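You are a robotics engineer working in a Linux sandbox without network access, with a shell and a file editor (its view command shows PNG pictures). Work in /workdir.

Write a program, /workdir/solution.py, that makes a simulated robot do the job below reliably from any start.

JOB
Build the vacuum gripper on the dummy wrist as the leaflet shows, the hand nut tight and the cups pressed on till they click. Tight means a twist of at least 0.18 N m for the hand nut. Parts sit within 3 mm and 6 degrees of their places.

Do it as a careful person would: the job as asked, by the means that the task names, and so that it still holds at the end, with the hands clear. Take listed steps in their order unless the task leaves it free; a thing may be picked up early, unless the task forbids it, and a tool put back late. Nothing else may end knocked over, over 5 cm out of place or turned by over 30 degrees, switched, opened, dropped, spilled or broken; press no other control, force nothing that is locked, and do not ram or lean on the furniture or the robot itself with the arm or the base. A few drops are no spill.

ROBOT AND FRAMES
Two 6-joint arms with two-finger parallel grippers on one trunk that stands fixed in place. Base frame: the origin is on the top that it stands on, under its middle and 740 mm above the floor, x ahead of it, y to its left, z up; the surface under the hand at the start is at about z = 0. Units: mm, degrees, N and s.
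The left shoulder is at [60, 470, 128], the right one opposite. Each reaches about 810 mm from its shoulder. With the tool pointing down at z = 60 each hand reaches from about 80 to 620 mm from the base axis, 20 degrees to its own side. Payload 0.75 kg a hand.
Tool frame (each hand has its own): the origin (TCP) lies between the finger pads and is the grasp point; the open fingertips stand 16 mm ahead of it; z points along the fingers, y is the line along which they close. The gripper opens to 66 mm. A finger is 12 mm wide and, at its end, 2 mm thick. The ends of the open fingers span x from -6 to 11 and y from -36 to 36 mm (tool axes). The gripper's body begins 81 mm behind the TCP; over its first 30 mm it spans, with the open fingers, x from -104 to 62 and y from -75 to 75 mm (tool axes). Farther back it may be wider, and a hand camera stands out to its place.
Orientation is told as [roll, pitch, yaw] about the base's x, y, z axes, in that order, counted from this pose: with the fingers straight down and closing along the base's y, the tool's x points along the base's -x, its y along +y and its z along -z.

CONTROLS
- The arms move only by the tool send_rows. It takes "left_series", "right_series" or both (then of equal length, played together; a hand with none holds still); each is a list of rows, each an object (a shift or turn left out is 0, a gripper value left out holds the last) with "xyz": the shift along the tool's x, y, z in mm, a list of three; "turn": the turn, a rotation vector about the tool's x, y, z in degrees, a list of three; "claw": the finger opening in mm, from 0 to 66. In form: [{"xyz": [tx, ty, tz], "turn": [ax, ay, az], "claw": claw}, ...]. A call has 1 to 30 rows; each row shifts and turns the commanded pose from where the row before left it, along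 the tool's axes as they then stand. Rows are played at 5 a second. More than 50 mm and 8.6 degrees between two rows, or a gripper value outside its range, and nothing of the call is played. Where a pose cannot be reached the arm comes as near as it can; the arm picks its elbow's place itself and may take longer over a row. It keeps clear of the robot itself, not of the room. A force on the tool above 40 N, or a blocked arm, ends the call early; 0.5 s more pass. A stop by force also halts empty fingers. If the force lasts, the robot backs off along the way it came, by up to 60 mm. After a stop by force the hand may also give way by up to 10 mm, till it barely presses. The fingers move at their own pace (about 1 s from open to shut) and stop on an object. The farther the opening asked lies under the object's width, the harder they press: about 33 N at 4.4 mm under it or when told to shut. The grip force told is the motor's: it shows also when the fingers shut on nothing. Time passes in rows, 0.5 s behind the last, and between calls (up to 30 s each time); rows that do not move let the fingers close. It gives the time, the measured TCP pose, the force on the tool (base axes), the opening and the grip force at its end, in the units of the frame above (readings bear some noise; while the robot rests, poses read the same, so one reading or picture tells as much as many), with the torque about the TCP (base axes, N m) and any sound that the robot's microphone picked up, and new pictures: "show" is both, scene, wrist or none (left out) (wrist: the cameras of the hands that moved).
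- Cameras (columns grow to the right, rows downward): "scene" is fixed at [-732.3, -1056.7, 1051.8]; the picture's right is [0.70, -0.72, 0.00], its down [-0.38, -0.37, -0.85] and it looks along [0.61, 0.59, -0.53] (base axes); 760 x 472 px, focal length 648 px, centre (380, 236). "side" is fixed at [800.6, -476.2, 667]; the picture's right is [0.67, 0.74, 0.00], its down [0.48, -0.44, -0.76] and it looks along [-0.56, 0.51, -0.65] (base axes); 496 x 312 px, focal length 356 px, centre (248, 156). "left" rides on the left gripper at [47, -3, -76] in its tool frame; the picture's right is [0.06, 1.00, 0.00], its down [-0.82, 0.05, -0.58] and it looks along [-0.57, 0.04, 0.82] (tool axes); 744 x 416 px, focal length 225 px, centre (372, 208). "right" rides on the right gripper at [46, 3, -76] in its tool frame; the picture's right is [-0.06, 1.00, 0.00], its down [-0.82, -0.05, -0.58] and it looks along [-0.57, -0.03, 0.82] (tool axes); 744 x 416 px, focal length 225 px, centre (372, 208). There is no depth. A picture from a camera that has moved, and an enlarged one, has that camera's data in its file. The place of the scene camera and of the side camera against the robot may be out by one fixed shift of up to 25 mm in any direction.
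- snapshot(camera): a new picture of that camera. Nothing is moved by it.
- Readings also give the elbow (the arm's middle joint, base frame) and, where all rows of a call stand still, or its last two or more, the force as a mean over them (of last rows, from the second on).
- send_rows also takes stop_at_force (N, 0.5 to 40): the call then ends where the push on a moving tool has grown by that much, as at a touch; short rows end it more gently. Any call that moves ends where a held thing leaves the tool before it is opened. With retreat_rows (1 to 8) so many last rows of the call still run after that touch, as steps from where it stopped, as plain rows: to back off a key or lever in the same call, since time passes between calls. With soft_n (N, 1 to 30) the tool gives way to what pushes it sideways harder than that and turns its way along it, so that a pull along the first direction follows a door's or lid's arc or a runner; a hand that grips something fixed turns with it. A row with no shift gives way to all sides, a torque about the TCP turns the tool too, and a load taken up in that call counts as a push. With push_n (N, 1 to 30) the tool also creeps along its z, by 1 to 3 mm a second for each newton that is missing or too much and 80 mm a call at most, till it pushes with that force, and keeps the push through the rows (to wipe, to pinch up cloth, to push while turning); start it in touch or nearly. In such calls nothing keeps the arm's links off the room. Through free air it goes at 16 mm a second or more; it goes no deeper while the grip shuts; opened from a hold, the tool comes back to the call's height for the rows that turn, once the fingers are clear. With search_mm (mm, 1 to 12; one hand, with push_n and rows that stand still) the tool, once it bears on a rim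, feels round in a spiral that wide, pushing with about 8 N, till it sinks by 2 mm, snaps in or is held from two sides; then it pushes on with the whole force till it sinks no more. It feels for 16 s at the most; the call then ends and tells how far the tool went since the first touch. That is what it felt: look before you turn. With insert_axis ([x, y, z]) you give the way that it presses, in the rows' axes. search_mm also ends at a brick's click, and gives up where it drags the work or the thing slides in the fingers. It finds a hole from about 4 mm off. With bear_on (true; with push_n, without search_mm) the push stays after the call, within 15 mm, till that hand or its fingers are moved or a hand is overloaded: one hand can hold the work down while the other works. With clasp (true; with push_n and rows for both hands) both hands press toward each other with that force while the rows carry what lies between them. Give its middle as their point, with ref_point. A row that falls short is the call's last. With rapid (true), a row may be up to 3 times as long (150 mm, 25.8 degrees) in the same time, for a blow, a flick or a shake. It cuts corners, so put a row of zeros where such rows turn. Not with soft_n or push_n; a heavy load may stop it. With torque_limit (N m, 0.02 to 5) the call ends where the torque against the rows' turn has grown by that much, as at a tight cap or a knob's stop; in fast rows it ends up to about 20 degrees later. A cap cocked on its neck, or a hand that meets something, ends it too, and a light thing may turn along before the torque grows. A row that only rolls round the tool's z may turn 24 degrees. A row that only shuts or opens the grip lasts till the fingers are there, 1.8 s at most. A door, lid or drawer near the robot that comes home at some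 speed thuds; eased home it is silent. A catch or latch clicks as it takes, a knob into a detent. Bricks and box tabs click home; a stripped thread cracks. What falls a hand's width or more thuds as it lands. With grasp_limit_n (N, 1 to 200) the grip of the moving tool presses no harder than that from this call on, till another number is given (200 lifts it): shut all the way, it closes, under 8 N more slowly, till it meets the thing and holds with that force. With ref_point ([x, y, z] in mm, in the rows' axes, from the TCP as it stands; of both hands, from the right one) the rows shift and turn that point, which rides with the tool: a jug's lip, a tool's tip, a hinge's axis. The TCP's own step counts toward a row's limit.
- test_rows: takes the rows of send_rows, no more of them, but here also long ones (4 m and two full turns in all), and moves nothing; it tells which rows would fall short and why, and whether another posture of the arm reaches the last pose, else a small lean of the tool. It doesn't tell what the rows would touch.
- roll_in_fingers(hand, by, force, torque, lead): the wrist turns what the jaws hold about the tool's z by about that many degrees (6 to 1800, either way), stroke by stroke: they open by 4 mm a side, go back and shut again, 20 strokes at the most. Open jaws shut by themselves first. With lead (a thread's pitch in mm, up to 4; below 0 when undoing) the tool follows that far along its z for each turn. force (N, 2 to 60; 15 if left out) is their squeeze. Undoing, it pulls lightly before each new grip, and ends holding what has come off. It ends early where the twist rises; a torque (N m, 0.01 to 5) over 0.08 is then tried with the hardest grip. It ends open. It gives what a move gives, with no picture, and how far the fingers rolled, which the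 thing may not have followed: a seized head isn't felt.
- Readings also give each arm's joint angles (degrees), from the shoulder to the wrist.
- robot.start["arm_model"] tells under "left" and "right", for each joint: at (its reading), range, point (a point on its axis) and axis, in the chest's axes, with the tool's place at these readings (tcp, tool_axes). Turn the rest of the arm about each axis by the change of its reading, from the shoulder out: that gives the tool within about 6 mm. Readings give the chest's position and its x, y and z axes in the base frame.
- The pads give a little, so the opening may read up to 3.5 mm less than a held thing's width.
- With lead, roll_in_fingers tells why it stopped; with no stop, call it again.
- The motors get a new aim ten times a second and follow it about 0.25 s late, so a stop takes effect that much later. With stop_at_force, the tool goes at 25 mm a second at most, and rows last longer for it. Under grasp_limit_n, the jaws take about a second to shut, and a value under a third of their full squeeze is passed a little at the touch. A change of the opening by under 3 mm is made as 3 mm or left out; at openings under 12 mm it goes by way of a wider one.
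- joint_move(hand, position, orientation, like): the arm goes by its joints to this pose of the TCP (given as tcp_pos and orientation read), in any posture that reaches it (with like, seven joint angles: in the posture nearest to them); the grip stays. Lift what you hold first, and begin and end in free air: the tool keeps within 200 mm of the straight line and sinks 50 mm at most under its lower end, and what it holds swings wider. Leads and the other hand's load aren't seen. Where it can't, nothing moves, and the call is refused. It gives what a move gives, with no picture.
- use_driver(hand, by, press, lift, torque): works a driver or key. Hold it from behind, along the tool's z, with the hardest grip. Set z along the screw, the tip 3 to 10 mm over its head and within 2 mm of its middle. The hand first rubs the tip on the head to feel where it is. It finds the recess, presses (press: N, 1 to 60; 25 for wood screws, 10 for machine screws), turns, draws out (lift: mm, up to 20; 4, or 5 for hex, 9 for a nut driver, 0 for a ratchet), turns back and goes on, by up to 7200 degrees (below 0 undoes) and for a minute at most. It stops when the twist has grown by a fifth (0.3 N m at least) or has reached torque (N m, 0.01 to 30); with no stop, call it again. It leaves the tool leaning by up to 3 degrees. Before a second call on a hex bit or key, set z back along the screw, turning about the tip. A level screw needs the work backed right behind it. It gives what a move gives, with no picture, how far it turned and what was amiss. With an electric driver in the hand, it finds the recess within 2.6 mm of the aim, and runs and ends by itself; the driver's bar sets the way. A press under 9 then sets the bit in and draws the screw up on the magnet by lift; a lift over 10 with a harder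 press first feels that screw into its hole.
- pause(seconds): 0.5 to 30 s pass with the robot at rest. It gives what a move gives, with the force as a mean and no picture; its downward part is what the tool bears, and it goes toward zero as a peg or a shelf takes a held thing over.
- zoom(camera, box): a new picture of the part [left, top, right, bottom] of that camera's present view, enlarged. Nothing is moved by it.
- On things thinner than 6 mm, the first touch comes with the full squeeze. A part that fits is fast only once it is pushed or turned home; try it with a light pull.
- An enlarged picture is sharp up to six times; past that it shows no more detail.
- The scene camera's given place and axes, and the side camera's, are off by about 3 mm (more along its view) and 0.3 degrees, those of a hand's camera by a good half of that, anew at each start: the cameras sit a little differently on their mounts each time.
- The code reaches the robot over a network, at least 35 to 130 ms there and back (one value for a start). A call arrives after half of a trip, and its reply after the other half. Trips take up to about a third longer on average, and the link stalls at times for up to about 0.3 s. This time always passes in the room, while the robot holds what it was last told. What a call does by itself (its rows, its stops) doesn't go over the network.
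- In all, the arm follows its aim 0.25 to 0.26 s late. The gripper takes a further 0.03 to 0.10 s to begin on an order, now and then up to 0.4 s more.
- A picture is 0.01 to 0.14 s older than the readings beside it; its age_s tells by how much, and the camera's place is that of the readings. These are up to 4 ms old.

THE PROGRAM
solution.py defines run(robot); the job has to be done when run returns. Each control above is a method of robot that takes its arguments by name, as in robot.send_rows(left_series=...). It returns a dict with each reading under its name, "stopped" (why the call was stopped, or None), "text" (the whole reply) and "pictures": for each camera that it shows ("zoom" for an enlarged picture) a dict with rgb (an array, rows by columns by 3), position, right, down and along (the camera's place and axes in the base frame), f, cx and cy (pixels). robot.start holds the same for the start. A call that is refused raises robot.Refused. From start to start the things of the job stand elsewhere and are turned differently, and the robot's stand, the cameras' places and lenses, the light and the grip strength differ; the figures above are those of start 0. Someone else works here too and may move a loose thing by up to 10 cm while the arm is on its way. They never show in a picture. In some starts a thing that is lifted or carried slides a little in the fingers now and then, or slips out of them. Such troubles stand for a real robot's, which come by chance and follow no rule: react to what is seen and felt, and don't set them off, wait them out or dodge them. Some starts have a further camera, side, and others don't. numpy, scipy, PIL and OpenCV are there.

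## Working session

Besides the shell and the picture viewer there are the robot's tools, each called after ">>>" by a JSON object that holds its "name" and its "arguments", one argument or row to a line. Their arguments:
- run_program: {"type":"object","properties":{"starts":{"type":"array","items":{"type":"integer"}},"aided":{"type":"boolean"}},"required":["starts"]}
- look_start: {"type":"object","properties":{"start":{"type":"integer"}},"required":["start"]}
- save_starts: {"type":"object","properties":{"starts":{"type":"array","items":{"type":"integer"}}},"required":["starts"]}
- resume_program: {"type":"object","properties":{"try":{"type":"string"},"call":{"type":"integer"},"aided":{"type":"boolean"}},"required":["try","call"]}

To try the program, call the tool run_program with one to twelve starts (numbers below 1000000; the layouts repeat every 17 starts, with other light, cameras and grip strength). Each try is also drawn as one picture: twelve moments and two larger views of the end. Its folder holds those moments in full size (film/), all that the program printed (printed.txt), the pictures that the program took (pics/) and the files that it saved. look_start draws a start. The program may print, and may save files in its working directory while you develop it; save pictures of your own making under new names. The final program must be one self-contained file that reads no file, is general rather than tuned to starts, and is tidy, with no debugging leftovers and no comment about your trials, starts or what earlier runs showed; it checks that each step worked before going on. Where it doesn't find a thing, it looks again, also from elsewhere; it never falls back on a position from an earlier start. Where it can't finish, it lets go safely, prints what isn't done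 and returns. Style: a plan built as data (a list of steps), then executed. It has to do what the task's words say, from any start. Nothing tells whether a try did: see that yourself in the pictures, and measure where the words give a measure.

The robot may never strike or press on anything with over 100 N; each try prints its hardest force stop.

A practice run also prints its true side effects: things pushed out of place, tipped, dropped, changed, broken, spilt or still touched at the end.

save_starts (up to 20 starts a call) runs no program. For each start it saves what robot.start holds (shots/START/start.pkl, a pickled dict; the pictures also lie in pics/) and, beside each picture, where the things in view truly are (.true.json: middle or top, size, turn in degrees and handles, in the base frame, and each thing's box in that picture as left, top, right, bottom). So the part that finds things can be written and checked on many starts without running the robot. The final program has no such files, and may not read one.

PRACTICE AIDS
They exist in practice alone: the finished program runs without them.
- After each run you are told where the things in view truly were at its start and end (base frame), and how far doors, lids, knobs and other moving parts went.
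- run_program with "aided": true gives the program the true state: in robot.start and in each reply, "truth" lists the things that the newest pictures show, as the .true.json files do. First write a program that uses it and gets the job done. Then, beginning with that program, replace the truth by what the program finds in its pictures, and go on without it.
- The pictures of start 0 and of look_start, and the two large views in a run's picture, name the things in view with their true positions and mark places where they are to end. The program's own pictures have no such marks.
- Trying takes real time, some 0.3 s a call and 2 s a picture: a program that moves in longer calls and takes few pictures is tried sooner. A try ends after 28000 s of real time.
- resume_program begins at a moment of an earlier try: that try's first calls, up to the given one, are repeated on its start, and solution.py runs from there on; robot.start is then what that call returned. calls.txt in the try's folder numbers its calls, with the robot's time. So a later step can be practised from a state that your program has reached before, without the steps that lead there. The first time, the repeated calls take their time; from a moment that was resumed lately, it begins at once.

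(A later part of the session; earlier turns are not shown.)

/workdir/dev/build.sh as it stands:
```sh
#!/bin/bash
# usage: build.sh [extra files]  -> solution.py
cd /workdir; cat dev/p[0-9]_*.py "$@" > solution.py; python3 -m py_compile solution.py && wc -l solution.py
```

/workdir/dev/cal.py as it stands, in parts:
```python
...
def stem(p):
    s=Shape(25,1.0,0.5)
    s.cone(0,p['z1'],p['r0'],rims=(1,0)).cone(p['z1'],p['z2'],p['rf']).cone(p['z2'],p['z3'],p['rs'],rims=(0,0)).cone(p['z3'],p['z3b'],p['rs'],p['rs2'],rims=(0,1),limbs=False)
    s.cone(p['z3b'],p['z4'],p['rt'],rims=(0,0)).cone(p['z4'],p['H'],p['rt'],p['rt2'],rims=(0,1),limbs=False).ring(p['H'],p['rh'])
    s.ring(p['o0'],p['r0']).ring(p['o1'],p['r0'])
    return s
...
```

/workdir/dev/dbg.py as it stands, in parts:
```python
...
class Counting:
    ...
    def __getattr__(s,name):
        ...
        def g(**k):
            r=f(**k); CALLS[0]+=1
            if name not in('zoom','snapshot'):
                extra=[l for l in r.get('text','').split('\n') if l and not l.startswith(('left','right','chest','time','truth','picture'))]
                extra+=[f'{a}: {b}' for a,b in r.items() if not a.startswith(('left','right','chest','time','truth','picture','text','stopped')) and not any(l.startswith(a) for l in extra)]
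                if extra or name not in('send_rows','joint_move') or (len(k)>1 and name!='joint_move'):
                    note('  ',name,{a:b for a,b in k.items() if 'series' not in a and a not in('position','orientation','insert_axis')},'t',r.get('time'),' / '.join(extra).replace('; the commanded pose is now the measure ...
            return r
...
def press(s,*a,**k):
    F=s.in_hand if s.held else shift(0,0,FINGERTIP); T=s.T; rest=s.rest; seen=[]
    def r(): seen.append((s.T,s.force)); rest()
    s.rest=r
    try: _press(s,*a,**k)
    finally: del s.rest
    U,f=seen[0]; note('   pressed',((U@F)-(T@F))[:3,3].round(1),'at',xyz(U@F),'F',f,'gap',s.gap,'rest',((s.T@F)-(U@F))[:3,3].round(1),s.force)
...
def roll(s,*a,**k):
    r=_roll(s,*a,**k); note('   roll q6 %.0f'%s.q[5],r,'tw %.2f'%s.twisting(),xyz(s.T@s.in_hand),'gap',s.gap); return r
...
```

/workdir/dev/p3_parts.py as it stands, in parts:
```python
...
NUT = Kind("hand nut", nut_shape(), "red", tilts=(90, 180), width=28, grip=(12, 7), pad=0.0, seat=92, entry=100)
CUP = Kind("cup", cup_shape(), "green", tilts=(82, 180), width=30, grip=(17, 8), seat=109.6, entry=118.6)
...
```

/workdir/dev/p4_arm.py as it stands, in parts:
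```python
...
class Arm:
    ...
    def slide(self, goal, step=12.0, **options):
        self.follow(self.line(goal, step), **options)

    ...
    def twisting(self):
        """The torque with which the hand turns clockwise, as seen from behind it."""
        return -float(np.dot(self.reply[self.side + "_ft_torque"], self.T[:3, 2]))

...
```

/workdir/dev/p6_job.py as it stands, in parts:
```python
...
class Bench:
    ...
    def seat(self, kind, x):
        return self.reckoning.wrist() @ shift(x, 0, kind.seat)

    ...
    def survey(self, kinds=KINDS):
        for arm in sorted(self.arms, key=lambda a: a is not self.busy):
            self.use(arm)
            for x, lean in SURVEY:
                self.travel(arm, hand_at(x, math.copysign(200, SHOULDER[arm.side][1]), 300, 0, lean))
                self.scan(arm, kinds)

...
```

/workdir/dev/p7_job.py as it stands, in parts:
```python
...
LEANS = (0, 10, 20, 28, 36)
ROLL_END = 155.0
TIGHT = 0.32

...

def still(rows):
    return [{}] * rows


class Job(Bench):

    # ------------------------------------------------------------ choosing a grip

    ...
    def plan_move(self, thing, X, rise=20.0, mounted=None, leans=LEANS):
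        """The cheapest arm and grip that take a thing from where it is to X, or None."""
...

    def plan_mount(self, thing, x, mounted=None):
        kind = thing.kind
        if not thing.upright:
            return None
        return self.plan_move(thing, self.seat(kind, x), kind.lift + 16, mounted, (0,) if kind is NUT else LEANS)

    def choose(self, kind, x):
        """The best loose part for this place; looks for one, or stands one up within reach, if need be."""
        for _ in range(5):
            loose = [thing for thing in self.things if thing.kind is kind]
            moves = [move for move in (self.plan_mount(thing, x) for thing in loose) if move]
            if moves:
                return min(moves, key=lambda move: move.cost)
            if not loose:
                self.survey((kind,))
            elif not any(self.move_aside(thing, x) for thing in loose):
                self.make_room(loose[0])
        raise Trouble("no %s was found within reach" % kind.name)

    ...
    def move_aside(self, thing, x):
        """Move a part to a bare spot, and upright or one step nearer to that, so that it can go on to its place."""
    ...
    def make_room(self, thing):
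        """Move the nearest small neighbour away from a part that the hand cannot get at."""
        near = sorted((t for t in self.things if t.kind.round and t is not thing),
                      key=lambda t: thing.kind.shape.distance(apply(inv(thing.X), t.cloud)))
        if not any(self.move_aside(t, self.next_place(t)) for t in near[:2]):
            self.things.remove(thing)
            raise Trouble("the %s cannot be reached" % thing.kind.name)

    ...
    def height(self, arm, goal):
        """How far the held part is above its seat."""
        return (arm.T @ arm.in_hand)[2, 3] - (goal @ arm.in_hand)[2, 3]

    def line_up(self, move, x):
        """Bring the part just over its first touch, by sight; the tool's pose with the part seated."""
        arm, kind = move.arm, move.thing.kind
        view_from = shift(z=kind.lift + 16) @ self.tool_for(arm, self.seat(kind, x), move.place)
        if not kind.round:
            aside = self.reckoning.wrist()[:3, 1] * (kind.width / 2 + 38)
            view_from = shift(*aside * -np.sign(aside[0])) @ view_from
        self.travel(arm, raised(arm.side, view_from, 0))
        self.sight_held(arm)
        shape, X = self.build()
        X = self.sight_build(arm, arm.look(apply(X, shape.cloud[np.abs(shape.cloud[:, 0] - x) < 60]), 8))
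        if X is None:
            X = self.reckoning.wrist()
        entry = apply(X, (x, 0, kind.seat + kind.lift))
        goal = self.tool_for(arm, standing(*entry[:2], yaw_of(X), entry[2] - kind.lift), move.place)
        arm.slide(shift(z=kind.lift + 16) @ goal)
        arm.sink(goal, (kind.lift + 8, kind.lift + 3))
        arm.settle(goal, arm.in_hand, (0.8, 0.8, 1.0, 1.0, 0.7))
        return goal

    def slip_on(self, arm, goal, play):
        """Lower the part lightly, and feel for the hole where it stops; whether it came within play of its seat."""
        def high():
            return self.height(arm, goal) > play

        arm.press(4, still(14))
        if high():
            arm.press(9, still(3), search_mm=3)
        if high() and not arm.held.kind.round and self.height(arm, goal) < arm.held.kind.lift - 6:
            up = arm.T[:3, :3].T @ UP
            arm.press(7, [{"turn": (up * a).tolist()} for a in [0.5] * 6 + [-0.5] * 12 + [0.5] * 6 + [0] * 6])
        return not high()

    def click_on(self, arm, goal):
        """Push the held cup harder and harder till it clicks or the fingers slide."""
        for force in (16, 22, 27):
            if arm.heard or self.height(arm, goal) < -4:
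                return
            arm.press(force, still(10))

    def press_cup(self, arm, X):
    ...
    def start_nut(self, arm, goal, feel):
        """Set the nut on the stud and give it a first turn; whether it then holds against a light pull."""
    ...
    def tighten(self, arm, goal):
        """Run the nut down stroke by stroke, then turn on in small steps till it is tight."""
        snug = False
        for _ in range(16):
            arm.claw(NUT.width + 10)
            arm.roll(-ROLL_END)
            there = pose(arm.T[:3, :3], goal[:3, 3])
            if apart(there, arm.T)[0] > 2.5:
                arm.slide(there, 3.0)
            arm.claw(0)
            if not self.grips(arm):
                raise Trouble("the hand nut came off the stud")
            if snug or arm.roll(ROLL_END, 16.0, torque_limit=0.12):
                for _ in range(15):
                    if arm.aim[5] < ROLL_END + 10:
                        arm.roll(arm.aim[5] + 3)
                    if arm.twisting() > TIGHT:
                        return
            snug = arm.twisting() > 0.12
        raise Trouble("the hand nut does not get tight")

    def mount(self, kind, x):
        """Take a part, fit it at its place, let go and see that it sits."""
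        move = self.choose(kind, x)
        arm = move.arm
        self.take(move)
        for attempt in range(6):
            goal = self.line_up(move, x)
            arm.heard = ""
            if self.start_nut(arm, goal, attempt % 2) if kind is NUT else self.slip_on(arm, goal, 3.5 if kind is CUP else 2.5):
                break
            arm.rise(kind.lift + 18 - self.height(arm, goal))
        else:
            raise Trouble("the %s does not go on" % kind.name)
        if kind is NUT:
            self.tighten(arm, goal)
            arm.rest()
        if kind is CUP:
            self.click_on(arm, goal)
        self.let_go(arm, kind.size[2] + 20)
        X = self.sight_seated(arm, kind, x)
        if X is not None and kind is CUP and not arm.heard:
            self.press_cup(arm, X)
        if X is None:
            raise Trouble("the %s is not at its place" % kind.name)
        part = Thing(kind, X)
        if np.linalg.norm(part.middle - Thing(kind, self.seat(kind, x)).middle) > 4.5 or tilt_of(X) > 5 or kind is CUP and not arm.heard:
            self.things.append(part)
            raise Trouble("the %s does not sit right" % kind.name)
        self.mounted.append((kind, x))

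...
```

```bash
cd /workdir && W=220 dev/lg 026_start0 'STATE cup+87' 90
```

```text
[348] STATE cup+87
[348] TAKE cup left slant 1 0 cost 0.1 room 14.3 (427.0 72.0 -0.3 | -0.2 tilt 0.5) q [-48. 45. 59. 0. 76. -2.] [-56. 16. 87. 0. 77. 4.]
[352] fit cup score 0.86 n 101 (427.3 70.0 -0.9 | -0.0 tilt 0.3) moved [ 0.3 -2. -0.6 -0.6 -0. 0.2]
[355] settled in 0 off [-1.12 0.01 -0.26 -0.07 0.26 0.01] F [ 0.2 -0.1 1.2] gap 45.1
[357] gap 17.4
[359] fit cup score 0.56 n 69 (300.0 114.8 138.4 | -60.7 tilt 6.4) moved [-0.3 -1.7 3.2 -0.8 -6.2 -0.3]
[359] fit cup score 0.69 n 59 (301.6 112.5 136.4 | -61.0 tilt 10.3) moved [ 2.5 -1.4 1.1 -0.3 -10.2 -0.6]
[359] fit cup score 0.81 n 62 (300.4 115.1 136.6 | -60.2 tilt 1.1) moved [-0.4 -1.2 1.4 -0.8 -0.6 0.2]
[360] fit build score 0.73 n 307 (301.8 28.8 0.5 | 89.7 tilt 0.4) moved [-0.1 -0.5 0.5 0. 0.4 -0.1]
[363] settled in 0 off [-0. -0.5 9.32 -0.05 0.02 -0.06] F [ 1.8 -0.5 1.4] gap 26.0
[364] {'push_n': 4} t 665.0 
[365] pressed [-0.5 -0.3 -7.5] at (301.3 115.4 111.5 | -60.1 tilt 0.5) F [-0.8 0.3 2.5] gap 26.0 rest [0.1 0. 0.1] [ 0.6 -0.9 0.5]
[366] {'push_n': 16} t 668.3 heard: snap
[367] pressed [ 0.2 -0.6 -1.4] at (301.6 114.9 110.2 | -60.2 tilt 1.6) F [-4.5 6.2 19.2] gap 26.0 rest [-0.1 0. 0.1] [-0.3 0. -3.1]
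[370] fit cup score 0.86 n 101 (302.1 115.5 110.2 | 89.4 tilt 0.4) moved [-0.5 -0.4 0.6 -0.2 0.3 -0.4]
[370] STATE cup+47
[370] TAKE cup right slant 20 20 cost 1.2 room 65.2 (136.1 -189.9 -0.1 | 0.1 tilt 0.1) q [ 75. -8. 145. 0. 23. -0.] [ 65. 37. 54. 4. 69. -10.]
[374] fit cup score 0.83 n 124 (136.5 -191.5 -0.0 | -0.2 tilt 0.3) moved [ 0.4 -1.6 0. -0.1 -0.1 -0.3]
[377] settled in 0 off [ 0.61 -0.41 -0.47 -0. -0.22 -0.14] F [0.3 1.2 2.2] gap 44.5
[379] gap 17.4
[381] fit cup score 0.68 n 99 (302.4 74.5 135.8 | 73.6 tilt 1.3) moved [-0.8 -1.3 1. -1. 0.5 -1.1]
[381] fit cup score 0.73 n 90 (301.5 74.9 135.8 | 76.1 tilt 0.5) moved [-0.5 -0.3 1. 0.7 0.2 1.4]
[381] fit cup score 0.85 n 84 (301.9 75.1 135.4 | 76.7 tilt 0.5) moved [-0.3 -0.6 0.6 -0.2 0.4 2. ]
[382] fit build score 0.82 n 451 (302.0 29.0 -0.0 | 89.7 tilt 0.6) moved [ 0.2 -0.8 -0. -0.6 -0. -0. ]
[387] settled in 2 off [ 0.02 -0.12 10.35 0.03 0.12 0. ] F [-3.3 -4.5 -1.2] gap 26.3
[388] {'push_n': 4} t 704.2 
[389] pressed [ 1.7 4.3 -1.7] at (302.5 79.8 118.4 | 76.7 tilt 1.3) F [-0.7 0. 6. ] gap 26.3 rest [0.3 0.4 0.2] [ 0.2 1.7 -0.1]
[390] {'push_n': 9, 'search_mm': 3} t 717.6 went: [-1.1, 0.2, -7.5] / it sank and bears again, or is held from two sides [cmd=meas]
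[391] pressed [-0.3 2.1 -7.6] at (302.5 82.3 111.1 | 77.3 tilt 3.6) F [ 0.9 1.2 -0.2] gap 26.0 rest [0.2 0.4 0.3] [1.9 2.3 5.1]
[392] {'push_n': 16} t 720.9 
[393] pressed [ 2. 5.1 -4. ] at (304.7 87.8 107.4 | 77.2 tilt 6.3) F [-0.8 -0.3 14.1] gap 25.5 rest [-0.2 -0.2 0.5] [-0.9 -2.4 -5.7]
[394] {'push_n': 22} t 724.2 
[395] pressed [ 2.2 10.3 -8.6] at (306.7 97.9 99.3 | 77.6 tilt 10.3) F [ 1.5 5. 12.6] gap 25.2 rest [-0.3 -0. 0.5] [-1.4 -0.6 -2.4]
[398] fit cup score 0.39 n 119 (301.6 78.0 117.6 | 90.1 tilt 5.6) moved [ 2.3 -0.4 8. -0.4 -5.6 0.4]
[400] fit cup score 0.49 n 124 (291.8 74.9 107.3 | 91.1 tilt 3.6) moved [-0.9 9.3 -2.3 2.7 2.3 1.4]
[402] fit cup score 0.48 n 114 (311.1 75.3 103.1 | 88.4 tilt 4.7) moved [ -0.4 -10. -6.5 -4.5 -1.2 -1.3]
[404] fit cup score 0.44 n 112 (288.8 83.7 103.8 | 91.2 tilt 4.2) moved [ 8. 12.4 -5.8 3.8 -1.8 1.6]
[404] PRINT fit the cup at +47 mm: the cup is not at its place
[405] TAKE cup right slant 20 20 cost 1.3 room 23.8 (430.5 -138.9 -0.5 | -0.2 tilt 0.1) q [41. 24. 99. 2. 37. -5.] [ 65. 37. 54. 4. 69. -10.]
[408] fit cup score 0.82 n 122 (428.6 -139.9 1.0 | -0.0 tilt 0.2) moved [-1.9 -0.9 1.5 0. 0.2 0.1]
[411] settled in 0 off [-0.1 -0.62 -0.44 -0.18 -0. 0.1 ] F [0.8 0.3 1.9] gap 44.2
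[413] gap 17.1
[415] fit cup score 0.68 n 102 (302.3 73.9 134.2 | 74.2 tilt 1.2) moved [-2.2 -0.8 3.4 -0.4 0.8 -0.5]
[415] fit cup score 0.77 n 95 (302.2 75.0 133.6 | 74.8 tilt 0.6) moved [-1.1 -0.4 2.8 0.3 0.3 0.1]
[415] fit cup score 0.82 n 88 (302.0 75.4 133.3 | 76.0 tilt 0.7) moved [-0.8 -0.1 2.5 0.6 0.2 1.4]
[416] fit build score 0.83 n 448 (301.1 25.0 0.9 | 89.5 tilt 1.7) moved [-3.8 -0.2 0.9 0. 1.7 -0.1]
[420] settled in 1 off [-0.73 -0.76 6.14 -0.43 0.15 -0.03] F [1.4 4.3 0.7] gap 25.8
[421] {'push_n': 4} t 769.2 
[422] pressed [ 0.2 -0.3 -4.7] at (300.7 74.7 111.1 | 76.0 tilt 0.5) F [0.2 2.5 4.9] gap 25.8 rest [0. 0.1 0.1] [3.4 6.1 4.7]
[423] {'push_n': 16} t 772.6 
[424] pressed [ 0.7 2.1 -0.3] at (301.4 76.9 110.8 | 75.9 tilt 1.8) F [ 0.2 -2.5 15.8] gap 25.8 rest [-0.3 -0.5 0.4] [-0.4 0. 1.5]
[425] {'push_n': 22} t 776.0 heard: snap
[426] pressed [ 1. 2.8 -2.5] at (302.1 79.1 108.7 | 75.7 tilt 4.3) F [ -3.5 -10.8 21.5] gap 25.5 rest [-0.4 -0.5 0.4] [ 0.1 1. -2.6]
[429] fit cup score 0.86 n 127 (301.6 75.8 110.0 | 89.7 tilt 0.2) moved [-0. -0.3 0.4 0.2 -0. 0. ]
[429] STATE cup-47
[429] TAKE cup right slant 28 28 cost 3.2 room 11.9 (357.9 -39.3 -0.2 | 0.1 tilt 0.2) q [ 45. 45. 63. 28. 80. -112.] [62. 14. 94. -2. 44. 4.]
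[432] fit cup score 0.89 n 132 (358.4 -40.2 0.5 | 0.3 tilt 0.3) moved [ 0.5 -0.9 0.7 -0.1 -0.2 0.2]
[435] settled in 0 off [-1.46 -0.24 -1.07 0.04 -0.08 0.44] F [-0.3 1.5 1.1] gap 44.5
[437] gap 17.1
[440] fit cup score 0.78 n 128 (299.3 -17.3 134.6 | 62.0 tilt 2.1) moved [ 1.4 2.3 2.2 2.1 -0.4 2.4]
[440] fit cup score 0.81 n 115 (300.6 -18.2 134.7 | 59.0 tilt 0.6) moved [ 1.3 0.7 2.4 -0.5 -0.4 -0.6]
[440] fit cup score 0.82 n 109 (299.9 -18.1 134.8 | 59.3 tilt 0.3) moved [ 1. 1.3 2.5 0.3 -0.1 -0.3]
[441] fit build score 0.92 n 587 (299.5 28.5 -0.6 | 89.8 tilt 0.9) moved [-0.2 1.4 -0.6 0.6 -0.6 0.2]
[447] settled in 3 off [-0.94 -0.18 10.95 -0.18 0.16 0.1 ] F [-0.3 -1.3 0.6] gap 25.8
[448] {'push_n': 4} t 813.4 
[449] pressed [ 1.4 2.5 -4.3] at (301.8 -16.1 115.9 | 59.6 tilt 0.7) F [-2. -3.4 6. ] gap 25.8 rest [ 0. -0.1 0. ] [-0.5 -1.1 1.8]
[450] {'push_n': 9, 'search_mm': 3} t 825.5 went: [-0.4, 0.0, -6.7] / it sank and bears again, or is held from two sides [cmd=meas]
[451] pressed [ 0.5 1.3 -7.4] at (302.3 -14.8 108.6 | 58.7 tilt 2.4) F [-1.1 -3.2 4.5] gap 25.5 rest [0.1 0.1 1.6] [-0.1 -0.8 3.5]
[452] {'push_n': 16} t 828.9 
[453] pressed [ 2.5 4.2 -2.8] at (305.0 -10.5 107.3 | 58.5 tilt 4.7) F [-2.3 -7.1 15.1] gap 24.9 rest [-0. -0.1 0.4] [-1.3 -2.8 4.3]
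[454] {'push_n': 22} t 832.3 
[455] pressed [ 5.2 8.2 -3.7] at (310.1 -2.4 104.1 | 58.5 tilt 8.6) F [-1.8 -6.7 18.9] gap 24.6 rest [0.4 0.5 0.3] [-0.3 -0.1 -0.4]
[458] fit cup score 0.34 n 127 (297.0 -14.2 111.2 | 91.1 tilt 2.7) moved [ 4. 4.1 1.6 1.1 -2.5 1.3]
[460] fit cup score 0.49 n 125 (285.8 -25.0 113.0 | 91.6 tilt 6.5) moved [-6.8 15.2 3.4 6.1 2.2 1.6]
[462] fit cup score 0.52 n 108 (307.0 -13.4 113.6 | 88.7 tilt 1.6) moved [ 4.9 -6. 4. -0.7 -1.4 -1.1]
[464] fit cup score 0.33 n 114 (300.6 -9.9 115.3 | 91.3 tilt 4.5) moved [ 8.4 0.4 5.7 2.1 -3.9 1.5]
[464] PRINT fit the cup at -47 mm: the cup is not at its place
[481] fit cup score 0.39 n 135 (358.6 -122.0 -5.4 | 0.1 tilt 1.1) moved [-4. 4.5 -5.4 0.5 1. 0.1]
[481] fit cup score 0.45 n 135 (368.9 -137.7 18.6 | 120.4 tilt 83.0) moved [ -4.4 -12.3 19.5 -118.9 0.7 15.7]
[481] fit cup score 0.39 n 163 (367.8 -119.1 18.8 | -179.4 tilt 179.1) moved [-5.2 7.3 5.2 -0.9 -0.3 -0.6]
[484] fit cup score 0.44 n 73 (361.3 -114.2 -21.1 | 1.0 tilt 3.1) moved [ -2.3 20.4 -21.1 2.7 1.5 1. ]
[484] fit cup score 0.42 n 123 (363.5 -153.5 16.7 | 105.0 tilt 82.9) moved [ -3.4 -20.2 12.9 -102.1 0.8 13.7]
[484] fit cup score 0.44 n 117 (365.0 -120.0 9.1 | -179.7 tilt 177.6) moved [-1.3 14.5 14.9 -2.3 0.3 -0.3]
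[491] fit cup score 0.30 n 45 (331.1 -135.8 2.2 | -2.0 tilt 3.1) moved [-30.4 -9.1 2.2 -1.6 2.7 -2. ]
[491] fit cup score 0.38 n 139 (350.7 -140.7 14.2 | 76.4 tilt 81.9) moved [ -2.4 -15.1 2. -72.9 0.2 10.6]
[491] fit cup score 0.37 n 163 (367.6 -120.1 19.0 | -179.4 tilt 179.2) moved [-6.2 6.7 5. -0.8 -0.1 -0.6]
[494] fit cup score 0.41 n 132 (362.1 -134.6 -5.7 | -0.0 tilt 0.9) moved [-2.8 0.4 -5.7 0.8 0.3 -0. ]
[494] fit cup score 0.45 n 125 (371.1 -148.9 18.2 | 120.7 tilt 82.7) moved [ -4. -15.1 19.4 -118. 0.7 15.9]
[494] fit cup score 0.43 n 111 (364.9 -120.0 9.2 | -179.8 tilt 177.2) moved [ 0. 15. 14.8 -2.8 0.4 -0.2]
[519] fit cup score 0.50 n 131 (358.8 -124.6 -6.9 | -0.1 tilt 0.5) moved [-4.1 4.1 -6.9 0.4 0.2 -0.1]
```

```bash
cd /workdir && for r in 026_start2 026_start15; do echo == $r; grep -h 'TAKE\|PRINT\|pressed\|heard' runs/$r/log.txt | sed 's/ q \[.*//; s/ rest .*//; s/send_rows //; s/  */ /g' | cut -c1-130; done | head -130
```

```text
== 026_start2
[78] TAKE stem right slant 1 0 cost 0.1 room 29.8 (296.9 -222.1 -1.2 | 0.0 tilt 0.5)
[96] TAKE cup right slant 1 0 cost 0.2 room 22.0 (212.4 -227.0 -0.8 | -0.0 tilt 0.9)
[113] TAKE adapter right slant 0 0 cost 7.2 room 12.6 (125.1 69.3 -0.6 | 125.5 tilt 0.3)
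[130] pressed [ -0.1 0.6 -27.1] at (259.2 -122.6 75.6 | 90.0 tilt 0.2) F [-0.1 1.2 1.5] gap 49.7
[132] pressed [ 0.1 1. -32.6] at (259.1 -121.3 42.6 | 89.7 tilt 0.4) F [-1.1 -1.1 1.8] gap 49.7
[135] TAKE manifold left slant 20 20 cost 10.2 room 59.4 (362.5 197.9 0.7 | 93.7 tilt 0.3)
[154] pressed [-0.6 1.9 -4.8] at (259.1 -120.8 93.4 | -90.8 tilt 1.5) F [ 0.8 0.8 -2. ] gap 36.0
[156] pressed [ 0.4 -1.2 -34.5] at (259.4 -121.4 56.6 | -88.7 tilt 0.8) F [ 5.3 -1.3 7.6] gap 36.0
[159] TAKE stem right slant 0 0 cost 1.8 room 18.7 (239.2 -288.5 -1.4 | -0.0 tilt 0.4)
[177] pressed [ -0.6 1.5 -17.6] at (259.9 -34.1 65.1 | 59.6 tilt 0.4) F [-1.1 -0.1 6.6] gap 8.6
[180] TAKE stem right slant 0 0 cost 1.7 room 24.8 (379.5 -79.7 0.2 | 0.1 tilt 0.0)
[196] pressed [ 0.1 1.3 -16.8] at (260.6 -74.0 66.6 | 60.1 tilt 0.4) F [0. 1.6 5. ] gap 8.6
[199] TAKE stem right slant 0 0 cost 1.8 room 22.2 (355.7 -252.4 -2.4 | -0.0 tilt 0.2)
[215] pressed [ -0.2 0.9 -14.8] at (259.0 -169.5 67.8 | 59.7 tilt 0.3) F [0.4 0.7 4.6] gap 8.6
[218] TAKE stem right slant 0 0 cost 1.9 room 13.3 (345.9 -157.2 -1.5 | 0.0 tilt 0.3)
[235] pressed [ 0.1 0.3 -14.3] at (258.8 -209.5 66.9 | 59.6 tilt 0.2) F [0.4 0.2 5.3] gap 8.6
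[238] TAKE clamp strip left slant 28 28 cost 8.6 room 12.0 (241.0 224.7 15.2 | 57.5 tilt 0.2)
[256] pressed [ 0.1 1.4 -38.2] at (260.1 -121.5 83.8 | -90.9 tilt 0.2) F [ 0. -1.1 1.2] gap 25.6
[259] TAKE hand nut right slant 1 0 cost 3.0 room 14.9 (139.2 -92.1 1.0 | 0.1 tilt 0.8)
[279] pressed [-1.1 0. -3.9] at (259.3 -122.4 98.8 | 89.7 tilt 0.3) F [-1.8 -1.4 12.7] gap 26.3
[329] TAKE cup right slant 0 0 cost 0.1 room 13.5 (141.0 -199.6 -0.1 | -0.1 tilt 0.0)
[345] pressed [ 0.4 -0. -10.8] at (260.7 -36.1 111.0 | 55.1 tilt 0.5) F [0.9 1.2 5.9] gap 25.6
[346] {'push_n': 16} t 593.7 heard: snap
[347] pressed [ 1.5 2.3 -2. ] at (262.1 -34.0 109.2 | 55.0 tilt 2.5) F [-0.2 -3.9 17.4] gap 25.6
[350] TAKE cup right slant 1 0 cost 0.2 room 42.9 (116.8 -302.9 -1.7 | -0.0 tilt 0.9)
[366] pressed [ -0.8 0.5 -10.1] at (259.8 -75.6 110.6 | 91.7 tilt 0.1) F [-1.4 0.6 1.7] gap 25.6
[367] {'push_n': 16} t 627.0 heard: snap
[368] pressed [ 0.2 2.2 -1.9] at (259.9 -73.3 108.7 | 91.8 tilt 1.4) F [-1.9 -3.9 17.9] gap 25.6
[371] TAKE cup right slant 1 0 cost 0.1 room 19.1 (191.3 -357.9 -1.8 | 0.0 tilt 0.9)
[388] pressed [-0.1 0.2 -4.7] at (258.4 -169.3 117.6 | 59.9 tilt 0.2) F [-0.3 -0.5 6.5] gap 25.6
[390] pressed [ 0.8 1.4 -11.5] at (259.2 -168.2 106.4 | 60.9 tilt 1.5) F [-2.4 0.5 9.5] gap 25.6
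[391] {'push_n': 16} t 680.6 heard: snap
[392] pressed [ 1.2 1.5 -1.3] at (260.4 -166.5 105.2 | 60.9 tilt 2.8) F [-0.9 -3.7 16.5] gap 24.8
[395] TAKE cup right slant 0 0 cost 0.9 room 15.8 (439.5 -243.6 -0.2 | -0.1 tilt 0.4)
[401] PRINT fit the cup at -87 mm: the cup is no longer where it was
[402] TAKE cup right slant 1 0 cost 0.8 room 18.7 (435.5 -196.2 -1.6 | -0.2 tilt 0.6)
[418] pressed [-0.6 -0.4 -7.6] at (259.4 -209.2 113.9 | 88.8 tilt 0.2) F [-0.7 -0.4 2.6] gap 25.6
[420] pressed [ 0.1 0.6 -3.5] at (259.6 -208.7 110.0 | 87.8 tilt 0.9) F [-2.8 -5.6 11.5] gap 25.6
[421] {'push_n': 16} t 749.9 heard: snap
[422] pressed [ 0.6 0.6 -3.4] at (260.3 -208.2 106.9 | 87.5 tilt 1.8) F [-4.7 -8.5 18.6] gap 24.5
[427] PRINT The vacuum gripper is built.
== 026_start15
[73] TAKE hand nut left slant 1 0 cost 0.1 room 16.3 (253.0 82.6 1.2 | 0.1 tilt 0.8)
[91] TAKE adapter left slant 1 0 cost 7.2 room 28.1 (179.9 101.6 0.5 | 1.7 tilt 1.1)
[111] pressed [ -0.1 -2.1 -27.6] at (257.2 -16.2 72.1 | -89.5 tilt 0.2) F [0.5 2.4 2.1] gap 49.6
[113] pressed [ 0.6 -0.2 -29.2] at (257.9 -16.3 42.7 | -89.3 tilt 0.5) F [ 0.8 -1.7 3.7] gap 49.6
[116] TAKE manifold left slant 2 0 cost 6.1 room 32.1 (355.2 232.2 -0.7 | 122.0 tilt 1.9)
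[132] pressed [ 0.6 -1.2 -40. ] at (257.6 -15.9 62.0 | 90.7 tilt 0.2) F [ 0.3 -0.1 -0.8] gap 35.7
[134] pressed [ 0.2 0.8 -3.9] at (257.8 -14.9 58.0 | 89.2 tilt 2.0) F [-9.1 -9.7 10.5] gap 35.7
[137] TAKE stem left slant 0 0 cost 1.8 room 21.4 (406.7 21.4 -0.3 | 0.0 tilt 0.3)
[153] pressed [ 0.3 -0.4 -17.5] at (256.6 72.3 65.3 | -58.5 tilt 0.0) F [0.2 2.7 5.9] gap 8.4
[156] TAKE stem right slant 0 0 cost 1.8 room 22.8 (171.3 -245.8 -0.6 | 0.0 tilt 0.2)
[174] pressed [ -0.8 0.6 -13.4] at (255.8 32.5 68.3 | 75.7 tilt 0.5) F [-0.1 -0.2 3.4] gap 8.4
[177] TAKE stem right slant 0 0 cost 1.8 room 57.3 (359.5 -334.1 -0.4 | 0.0 tilt 0.3)
[195] pressed [ -0.1 0.2 -12.9] at (257.0 -62.1 68.1 | 60.8 tilt 0.5) F [-0.7 -1.1 4.1] gap 8.4
[198] TAKE stem right slant 49 49 cost 19.0 room 3.4 (188.6 -178.4 3.9 | -3.7 tilt 98.7)
[202] PRINT fit the stem at -87 mm: the stem is no longer where it was
[203] TAKE stem right slant 39 59 cost 10.7 room 6.2 (188.0 -175.7 11.7 | 0.3 tilt 98.9)
[222] TAKE stem right slant 0 0 cost 1.7 room 24.7 (158.5 -120.2 0.1 | 0.1 tilt 0.0)
[239] pressed [ 1.1 -1.6 -18. ] at (258.4 -103.5 65.9 | 60.7 tilt 0.1) F [ 0.1 -2.2 8. ] gap 8.4
[242] TAKE clamp strip left slant 1 0 cost 5.3 room 12.0 (108.9 229.3 12.7 | 94.2 tilt 0.8)
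[259] pressed [ -0.6 -1.1 -38.2] at (255.8 -15.6 84.0 | 90.9 tilt 0.1) F [ 0.4 -0.3 12.1] gap 25.4
[262] TAKE hand nut left slant 0 0 cost 2.3 room 12.6 (281.8 161.0 0.1 | -0.0 tilt 0.0)
[279] pressed [-0.9 -0.7 -7.4] at (255.2 -14.6 97.7 | 90.5 tilt 0.6) F [-0.2 -1.8 12.2] gap 26.9
[326] TAKE cup left slant 0 0 cost 0.2 room 21.5 (121.0 -41.8 0.6 | -0.0 tilt 0.4)
[343] pressed [ 1.3 0.1 -10.2] at (253.9 72.4 110.3 | -58.7 tilt 0.4) F [-0.7 1.9 5.1] gap 25.6
[344] {'push_n': 16} t 583.3 heard: snap
[345] pressed [ 0.1 -0.6 -1.6] at (254.1 71.8 108.8 | -58.7 tilt 0.8) F [-2.9 8.6 17.5] gap 25.4
[348] TAKE cup right slant 9 10 cost 0.6 room 55.1 (122.0 -272.2 -0.1 | -0.0 tilt 0.6)
[365] pressed [ 0.7 -0.3 -13.3] at (253.7 31.7 110.5 | 76.5 tilt 1.0) F [-1.4 -3.4 2.7] gap 25.8
[367] pressed [ 0.8 2.4 -0.9] at (254.3 33.6 109.7 | 76.5 tilt 3.1) F [-0.9 -4.1 15.3] gap 25.6
[368] {'push_n': 22} t 624.2 heard: snap
[369] pressed [ 0.9 2.8 -4.4] at (255.0 36.2 105.8 | 76.6 tilt 5.8) F [-2.7 -7.1 18.6] gap 24.4
[372] TAKE cup right slant 1 0 cost 0.1 room 25.2 (396.6 -102.8 0.7 | 0.0 tilt 0.5)
[390] pressed [-0. 0.4 -4.2] at (255.8 -62.3 112.5 | 61.0 tilt 0.3) F [-2.2 -4.3 3.2] gap 26.2
[392] pressed [ 0.5 0.9 -0.4] at (256.3 -61.6 112.3 | 60.9 tilt 1.4) F [-1.8 -2.8 16.7] gap 26.0
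[393] {'push_n': 22} t 659.9 heard: snap
[394] pressed [ 0.6 1.1 -1.4] at (256.8 -60.5 111.1 | 60.9 tilt 3.6) F [-3.3 -7.2 24.1] gap 26.0
[397] TAKE cup right slant 0 0 cost 0.2 room 45.7 (330.4 -246.5 0.8 | -0.0 tilt 0.3)
[413] pressed [ 0.7 0. -10.4] at (257.3 -103.4 110.7 | 92.5 tilt 0.2) F [-0.7 -1.4 2.6] gap 25.8
[414] {'push_n': 16} t 690.8 heard: snap
[415] pressed [ 0.5 1.2 -1.4] at (257.7 -102.5 109.5 | 92.5 tilt 1.6) F [-2.8 -4.9 18.3] gap 25.8
[420] PRINT The vacuum gripper is built.
```

```bash
cd /workdir && W=170 dev/lg 026_start2 'STATE hand_nut' 75
```

```text
[259] STATE hand_nut
[259] TAKE hand nut right slant 1 0 cost 3.0 room 14.9 (139.2 -92.1 1.0 | 0.1 tilt 0.8) q [ 78. 16. 110. -0. 53. -161.] [ 60. 11. 98. 0. 71. -29.]
[265] fit hand nut score 0.90 n 147 (140.8 -91.5 0.1 | -0.1 tilt 0.9) moved [ 1.6 0.6 -0.9 -1.5 0.2 -0.2]
[268] settled in 0 off [ 0.56 -0.17 0.4 0.09 0.12 0.27] F [-0.5 -0.2 1.6] gap 41.4
[270] gap 26.3
[273] fit hand nut score 0.87 n 98 (260.3 -122.2 116.1 | 90.0 tilt 0.2) moved [ 1.8 0.6 0.8 0. -0.5 0.2]
[274] fit build score 0.77 n 195 (258.9 -121.4 -0.3 | 89.1 tilt 1.0) moved [ 1.3 1.3 -0.3 1. -0.1 -0.3]
[277] settled in 0 off [-0.01 0.11 10.69 -0.01 0.17 0.07] F [0.2 0.3 1.2] gap 26.3
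[278] {'push_n': 4} t 479.2 
[279] pressed [-1.1 0. -3.9] at (259.3 -122.4 98.8 | 89.7 tilt 0.3) F [-1.8 -1.4 12.7] gap 26.3 rest [-0.1 0.1 0. ] [ 1.4 3.2 -0.8]
[281] roll q6 154 False tw 0.02 (259.5 -123.7 98.0 | -93.6 tilt 0.5) gap 26.3
[285] roll q6 -155 False tw -0.01 (257.7 -123.2 99.9 | -144.7 tilt 0.4) gap 38.2
[288] {'torque_limit': 0.12} t 498.1 
[288] roll q6 154 False tw 0.11 (259.0 -126.1 89.6 | -93.4 tilt 0.5) gap 24.8
[290] roll q6 -155 False tw -0.05 (259.7 -127.6 89.5 | -145.0 tilt 0.8) gap 37.8
[293] {'torque_limit': 0.12} t 509.6 
[293] roll q6 154 False tw 0.01 (259.3 -125.2 92.2 | -93.8 tilt 1.0) gap 26.6
[295] roll q6 -155 False tw 0.00 (258.8 -123.7 93.3 | -144.5 tilt 0.8) gap 38.5
[297] {'torque_limit': 0.12} t 519.6 
[297] roll q6 154 False tw 0.03 (259.2 -123.5 92.5 | -93.8 tilt 0.9) gap 27.0
[299] roll q6 -155 False tw -0.00 (259.1 -123.3 92.7 | -144.6 tilt 0.9) gap 37.8
[301] {'torque_limit': 0.12} t 529.6 
[301] roll q6 154 False tw 0.07 (259.1 -123.3 92.1 | -93.5 tilt 0.8) gap 26.3
[303] roll q6 -155 False tw -0.02 (259.0 -124.1 92.4 | -144.8 tilt 1.1) gap 38.2
[305] {'torque_limit': 0.12} t 540.0 
[305] roll q6 154 False tw 0.04 (259.2 -123.9 91.8 | -93.6 tilt 1.0) gap 26.3
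[307] roll q6 -155 False tw -0.01 (258.8 -123.8 92.3 | -144.6 tilt 1.1) gap 38.2
[309] {'torque_limit': 0.12} t 547.5 the torque grew by the amount asked [cmd=meas]
[310] roll q6 -73 True tw 0.04 (258.5 -122.3 92.3 | 133.9 tilt 1.0) gap 26.6
[311] roll q6 -72 False tw 0.18 (258.5 -122.4 92.2 | 132.3 tilt 0.9) gap 26.6
[312] roll q6 -69 False tw 0.21 (258.6 -122.3 92.2 | 129.6 tilt 1.0) gap 26.6
[313] roll q6 -65 False tw 0.18 (258.6 -122.3 92.2 | 126.1 tilt 0.9) gap 26.6
[314] roll q6 -63 False tw 0.25 (258.7 -122.2 92.2 | 123.6 tilt 0.8) gap 26.6
[315] roll q6 -60 False tw 0.21 (258.6 -122.0 92.2 | 120.3 tilt 0.8) gap 26.6
[316] roll q6 -56 False tw 0.12 (258.9 -122.6 92.2 | 116.9 tilt 0.8) gap 26.3
[317] roll q6 -54 False tw 0.23 (258.9 -122.6 92.2 | 114.1 tilt 0.9) gap 26.3
[318] roll q6 -51 False tw 0.21 (259.0 -122.5 92.3 | 111.6 tilt 0.8) gap 25.9
[319] roll q6 -48 False tw 0.22 (259.0 -122.5 92.3 | 108.7 tilt 0.8) gap 25.9
[320] roll q6 -45 False tw 0.25 (259.1 -122.4 92.3 | 105.9 tilt 0.7) gap 25.9
[321] roll q6 -43 False tw 0.28 (259.0 -122.3 92.3 | 103.1 tilt 0.8) gap 25.9
[322] roll q6 -39 False tw 0.27 (259.2 -122.4 92.3 | 99.8 tilt 0.7) gap 25.9
[323] roll q6 -37 False tw 0.30 (259.3 -122.4 92.3 | 97.2 tilt 0.7) gap 25.9
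[324] roll q6 -33 False tw 0.32 (259.3 -122.4 92.3 | 94.1 tilt 0.7) gap 25.9
[325] roll q6 -31 False tw 0.35 (259.4 -122.3 92.4 | 91.2 tilt 0.7) gap 25.9
[329] fit hand nut score 0.90 n 147 (260.1 -122.4 92.8 | 89.4 tilt 0.7) moved [ 0.2 0.1 0.8 -0.4 -0.5 -0. ]
[329] STATE cup+87
[329] TAKE cup right slant 0 0 cost 0.1 room 13.5 (141.0 -199.6 -0.1 | -0.1 tilt 0.0) q [ 73. 1. 132. 0. 47. -2.] [65. 26. 72. 0. 83. 6.]
[332] fit cup score 0.86 n 102 (141.6 -199.7 -0.5 | -0.2 tilt 0.2) moved [ 0.6 -0. -0.4 -0.1 0.1 -0.1]
[335] settled in 0 off [-0.12 0.53 -0.11 -0.12 0.1 0.08] F [-0.1 1.1 2.1] gap 45.0
[337] gap 17.3
[339] fit cup score 0.74 n 74 (262.0 -36.9 139.5 | 56.3 tilt 0.6) moved [-0.7 0.4 1.9 -0.1 1.1 -3. ]
[339] fit cup score 0.82 n 67 (262.6 -36.3 138.5 | 55.4 tilt 0.2) moved [ 0.2 0.2 0.9 -0.1 0.2 -4. ]
[339] fit cup score 0.66 n 61 (262.6 -36.1 138.5 | 58.2 tilt 0.7) moved [ 0.4 0.3 0.9 -0.6 0. -1.1]
[340] fit build score 0.73 n 509 (261.3 -120.9 -0.4 | 89.4 tilt 1.5) moved [ 1.7 -1. -0.4 -1.4 -0.4 0. ]
[343] settled in 0 off [-0.08 -0.33 12.02 0.2 0.09 -0.19] F [0.5 1. 2.1] gap 25.6
[344] {'push_n': 4} t 590.2 
[345] pressed [ 0.4 -0. -10.8] at (260.7 -36.1 111.0 | 55.1 tilt 0.5) F [0.9 1.2 5.9] gap 25.6 rest [-0.1 -0.1 0.2] [ 0.3 -0.5 -3.2]
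[346] {'push_n': 16} t 593.7 heard: snap
[347] pressed [ 1.5 2.3 -2. ] at (262.1 -34.0 109.2 | 55.0 tilt 2.5) F [-0.2 -3.9 17.4] gap 25.6 rest [-0.2 -0.3 0.1] [-0.7 -0.9 -7.9]
[350] fit cup score 0.86 n 103 (261.2 -36.3 110.8 | 89.4 tilt 0.3) moved [-0.5 0. 1.2 0.2 0.2 -0.1]
[350] STATE cup+47
[350] TAKE cup right slant 1 0 cost 0.2 room 42.9 (116.8 -302.9 -1.7 | -0.0 tilt 0.9) q [ 71. -17. 152. 0. 47. -4.] [ 63. 18. 83. 0. 78. -26.]
[353] fit cup score 0.86 n 102 (120.5 -300.6 -0.4 | -0.5 tilt 0.2) moved [ 3.7 2.3 1.4 0.6 -0.5 -0.4]
[356] settled in 0 off [-0.21 0. -0.1 -0.09 -0.01 -0.33] F [0.2 0.2 2. ] gap 44.3
[358] gap 17.3
[360] fit cup score 0.77 n 75 (261.6 -76.2 139.9 | 91.0 tilt 0.7) moved [-0.3 0.1 2.4 -0.3 0.5 1.3]
[360] fit cup score 0.82 n 68 (261.5 -75.3 138.8 | 91.8 tilt 0.8) moved [ 0.6 0.2 1.2 0.1 -0.3 2.1]
[360] fit cup score 0.71 n 61 (261.5 -74.6 137.9 | 90.8 tilt 1.4) moved [ 1.4 0.2 0.3 0.5 -0.9 1. ]
[361] fit build score 0.83 n 318 (262.4 -121.7 1.0 | 90.1 tilt 0.6) moved [ 1. -1.9 1. -0.6 -0.3 0.7]
[364] settled in 0 off [ 0.03 -0.39 11.03 -0.12 0.06 0.05] F [-0.6 -0.2 1.1] gap 25.6
[365] {'push_n': 4} t 623.4 
[366] pressed [ -0.8 0.5 -10.1] at (259.8 -75.6 110.6 | 91.7 tilt 0.1) F [-1.4 0.6 1.7] gap 25.6 rest [-0. 0.1 0. ] [-0.2 -0.2 0.6]
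[367] {'push_n': 16} t 627.0 heard: snap
[368] pressed [ 0.2 2.2 -1.9] at (259.9 -73.3 108.7 | 91.8 tilt 1.4) F [-1.9 -3.9 17.9] gap 25.6 rest [ 0. -0. 0.1] [-0.9 -2.1 -1.9]
[371] fit cup score 0.84 n 102 (260.2 -75.7 110.0 | 89.7 tilt 0.7) moved [-0.1 0.6 0.4 0.6 0.2 0.1]
```

```bash
cd /workdir && python3 - <<'E'
s=open('dev/p7_job.py').read()
def rep(a,b):
    global s
    assert s.count(a)==1,a
    s=s.replace(a,b)
rep('''    def plan_mount(self, thing, x, mounted=None):
        kind = thing.kind
        if not thing.upright:
            return None
        return self.plan_move(thing, self.seat(kind, x), kind.lift + 16, mounted, (0,) if kind is NUT else LEANS)
''','''    def plan_mount(self, thing, x, mounted=None, leaning=False):
        """A round part is fitted with plumb fingers if at all possible: a leaning wrist gives way under a push."""
        kind = thing.kind
        if not thing.upright:
            return None
        leans = LEANS if not kind.round or leaning and kind is not NUT else (0,)
        return self.plan_move(thing, self.seat(kind, x), kind.lift + 16, mounted, leans)
''')
rep('''            moves = [move for move in (self.plan_mount(thing, x) for thing in loose) if move]
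            if moves:
                return min(moves, key=lambda move: move.cost)
            if not loose:
                self.survey((kind,))
            elif not any(self.move_aside(thing, x) for thing in loose):
                self.make_room(loose[0])
''','''            move = cheapest(self.plan_mount(thing, x) for thing in loose)
            if not loose:
                self.survey((kind,))
            elif move or not any(self.move_aside(thing, x) for thing in loose):
                move = move or cheapest(self.plan_mount(thing, x, leaning=True) for thing in loose)
                if move:
                    return move
                self.make_room(loose[0])
''')
rep('''def still(rows):
    return [{}] * rows
''','''def still(rows):
    return [{}] * rows


def cheapest(moves):
    return min(filter(None, moves), key=lambda move: move.cost, default=None)
''')
rep('''    def line_up(self''','''    def astray(self, arm, goal):
        """How far the held part is beside its seat."""
        return np.linalg.norm(((arm.T - goal) @ arm.in_hand)[:2, 3])

    def line_up(self''')
rep('''        arm.press(4, still(14))
''','''        arm.press(4, still(min(30, 9 + round(arm.held.kind.lift / 2))))
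''')
rep('''        return not high()
''','''        return not high() and self.astray(arm, goal) < 4.5
''')
rep('''        """Push the held cup harder and harder till it clicks or the fingers slide."""
        for force in (16, 22, 27):
            if arm.heard or self.height(arm, goal) < -4:
                return
            arm.press(force, still(10))
''','''        """Push the held cup harder and harder till it clicks or the fingers slide; whether it is on its stem."""
        if not self.slip_on(arm, goal, 3.5):
            return False
        for force in (16, 22, 27):
            if not arm.heard and self.height(arm, goal) > -5 and self.astray(arm, goal) < 6:
                arm.press(force, still(10))
        return bool(arm.heard) or self.astray(arm, goal) < 6
''')
rep('''                for _ in range(15):
                    if arm.aim[5] < ROLL_END + 10:
                        arm.roll(arm.aim[5] + 3)
                    if arm.twisting() > TIGHT:
                        return
''','''                twists = [0.0]
                while len(twists) < 25 and arm.aim[5] < ROLL_END + 10:
                    arm.roll(arm.aim[5] + 3)
                    twists.append(arm.twisting())
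                    if min(twists[-2:]) > TIGHT:
                        return
''')
rep('TIGHT = 0.32','TIGHT = 0.3')
rep('''            if self.start_nut(arm, goal, attempt % 2) if kind is NUT else self.slip_on(arm, goal, 3.5 if kind is CUP else 2.5):
                break
''','''            if kind is NUT:
                on = self.start_nut(arm, goal, attempt % 2)
            else:
                on = self.click_on(arm, goal) if kind is CUP else self.slip_on(arm, goal, 2.5)
            if on:
                break
''')
rep('''        if kind is CUP:
            self.click_on(arm, goal)
''','')
open('dev/p7_job.py','w').write(s)
E
dev/build.sh dev/dbg.py
cat > dev/sm <<'E'
#!/bin/bash
# sm RUN...: one line per run
for p in "$@"; do for r in /workdir/runs/$p*; do f=$r/log.txt
echo "$(basename $r): takes $(grep -c TAKE $f) snaps $(grep -c 'heard: snap' $f) searches $(grep -c search_mm $f) tw $(grep ' roll q6' $f|tail -2|sed 's/.* tw //; s/ .*//'|tr '\n' ' ') other: $(grep -o 'heard: [a-z ]*' $f|grep -v snap|sort|uniq -c|tr '\n' ' '|sed 's/  */ /g') lowfits $(grep -c REJECTED $f)"
done; done
E
chmod +x dev/sm; dev/sm 026
```

```text
1692 solution.py
026_start0: takes 13 snaps 2 searches 8 tw 0.31 0.34  other:  lowfits 0
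026_start15: takes 15 snaps 4 searches 2 tw 0.30 0.34  other:  lowfits 0
026_start2: takes 15 snaps 4 searches 4 tw 0.32 0.35  other:  lowfits 0
```

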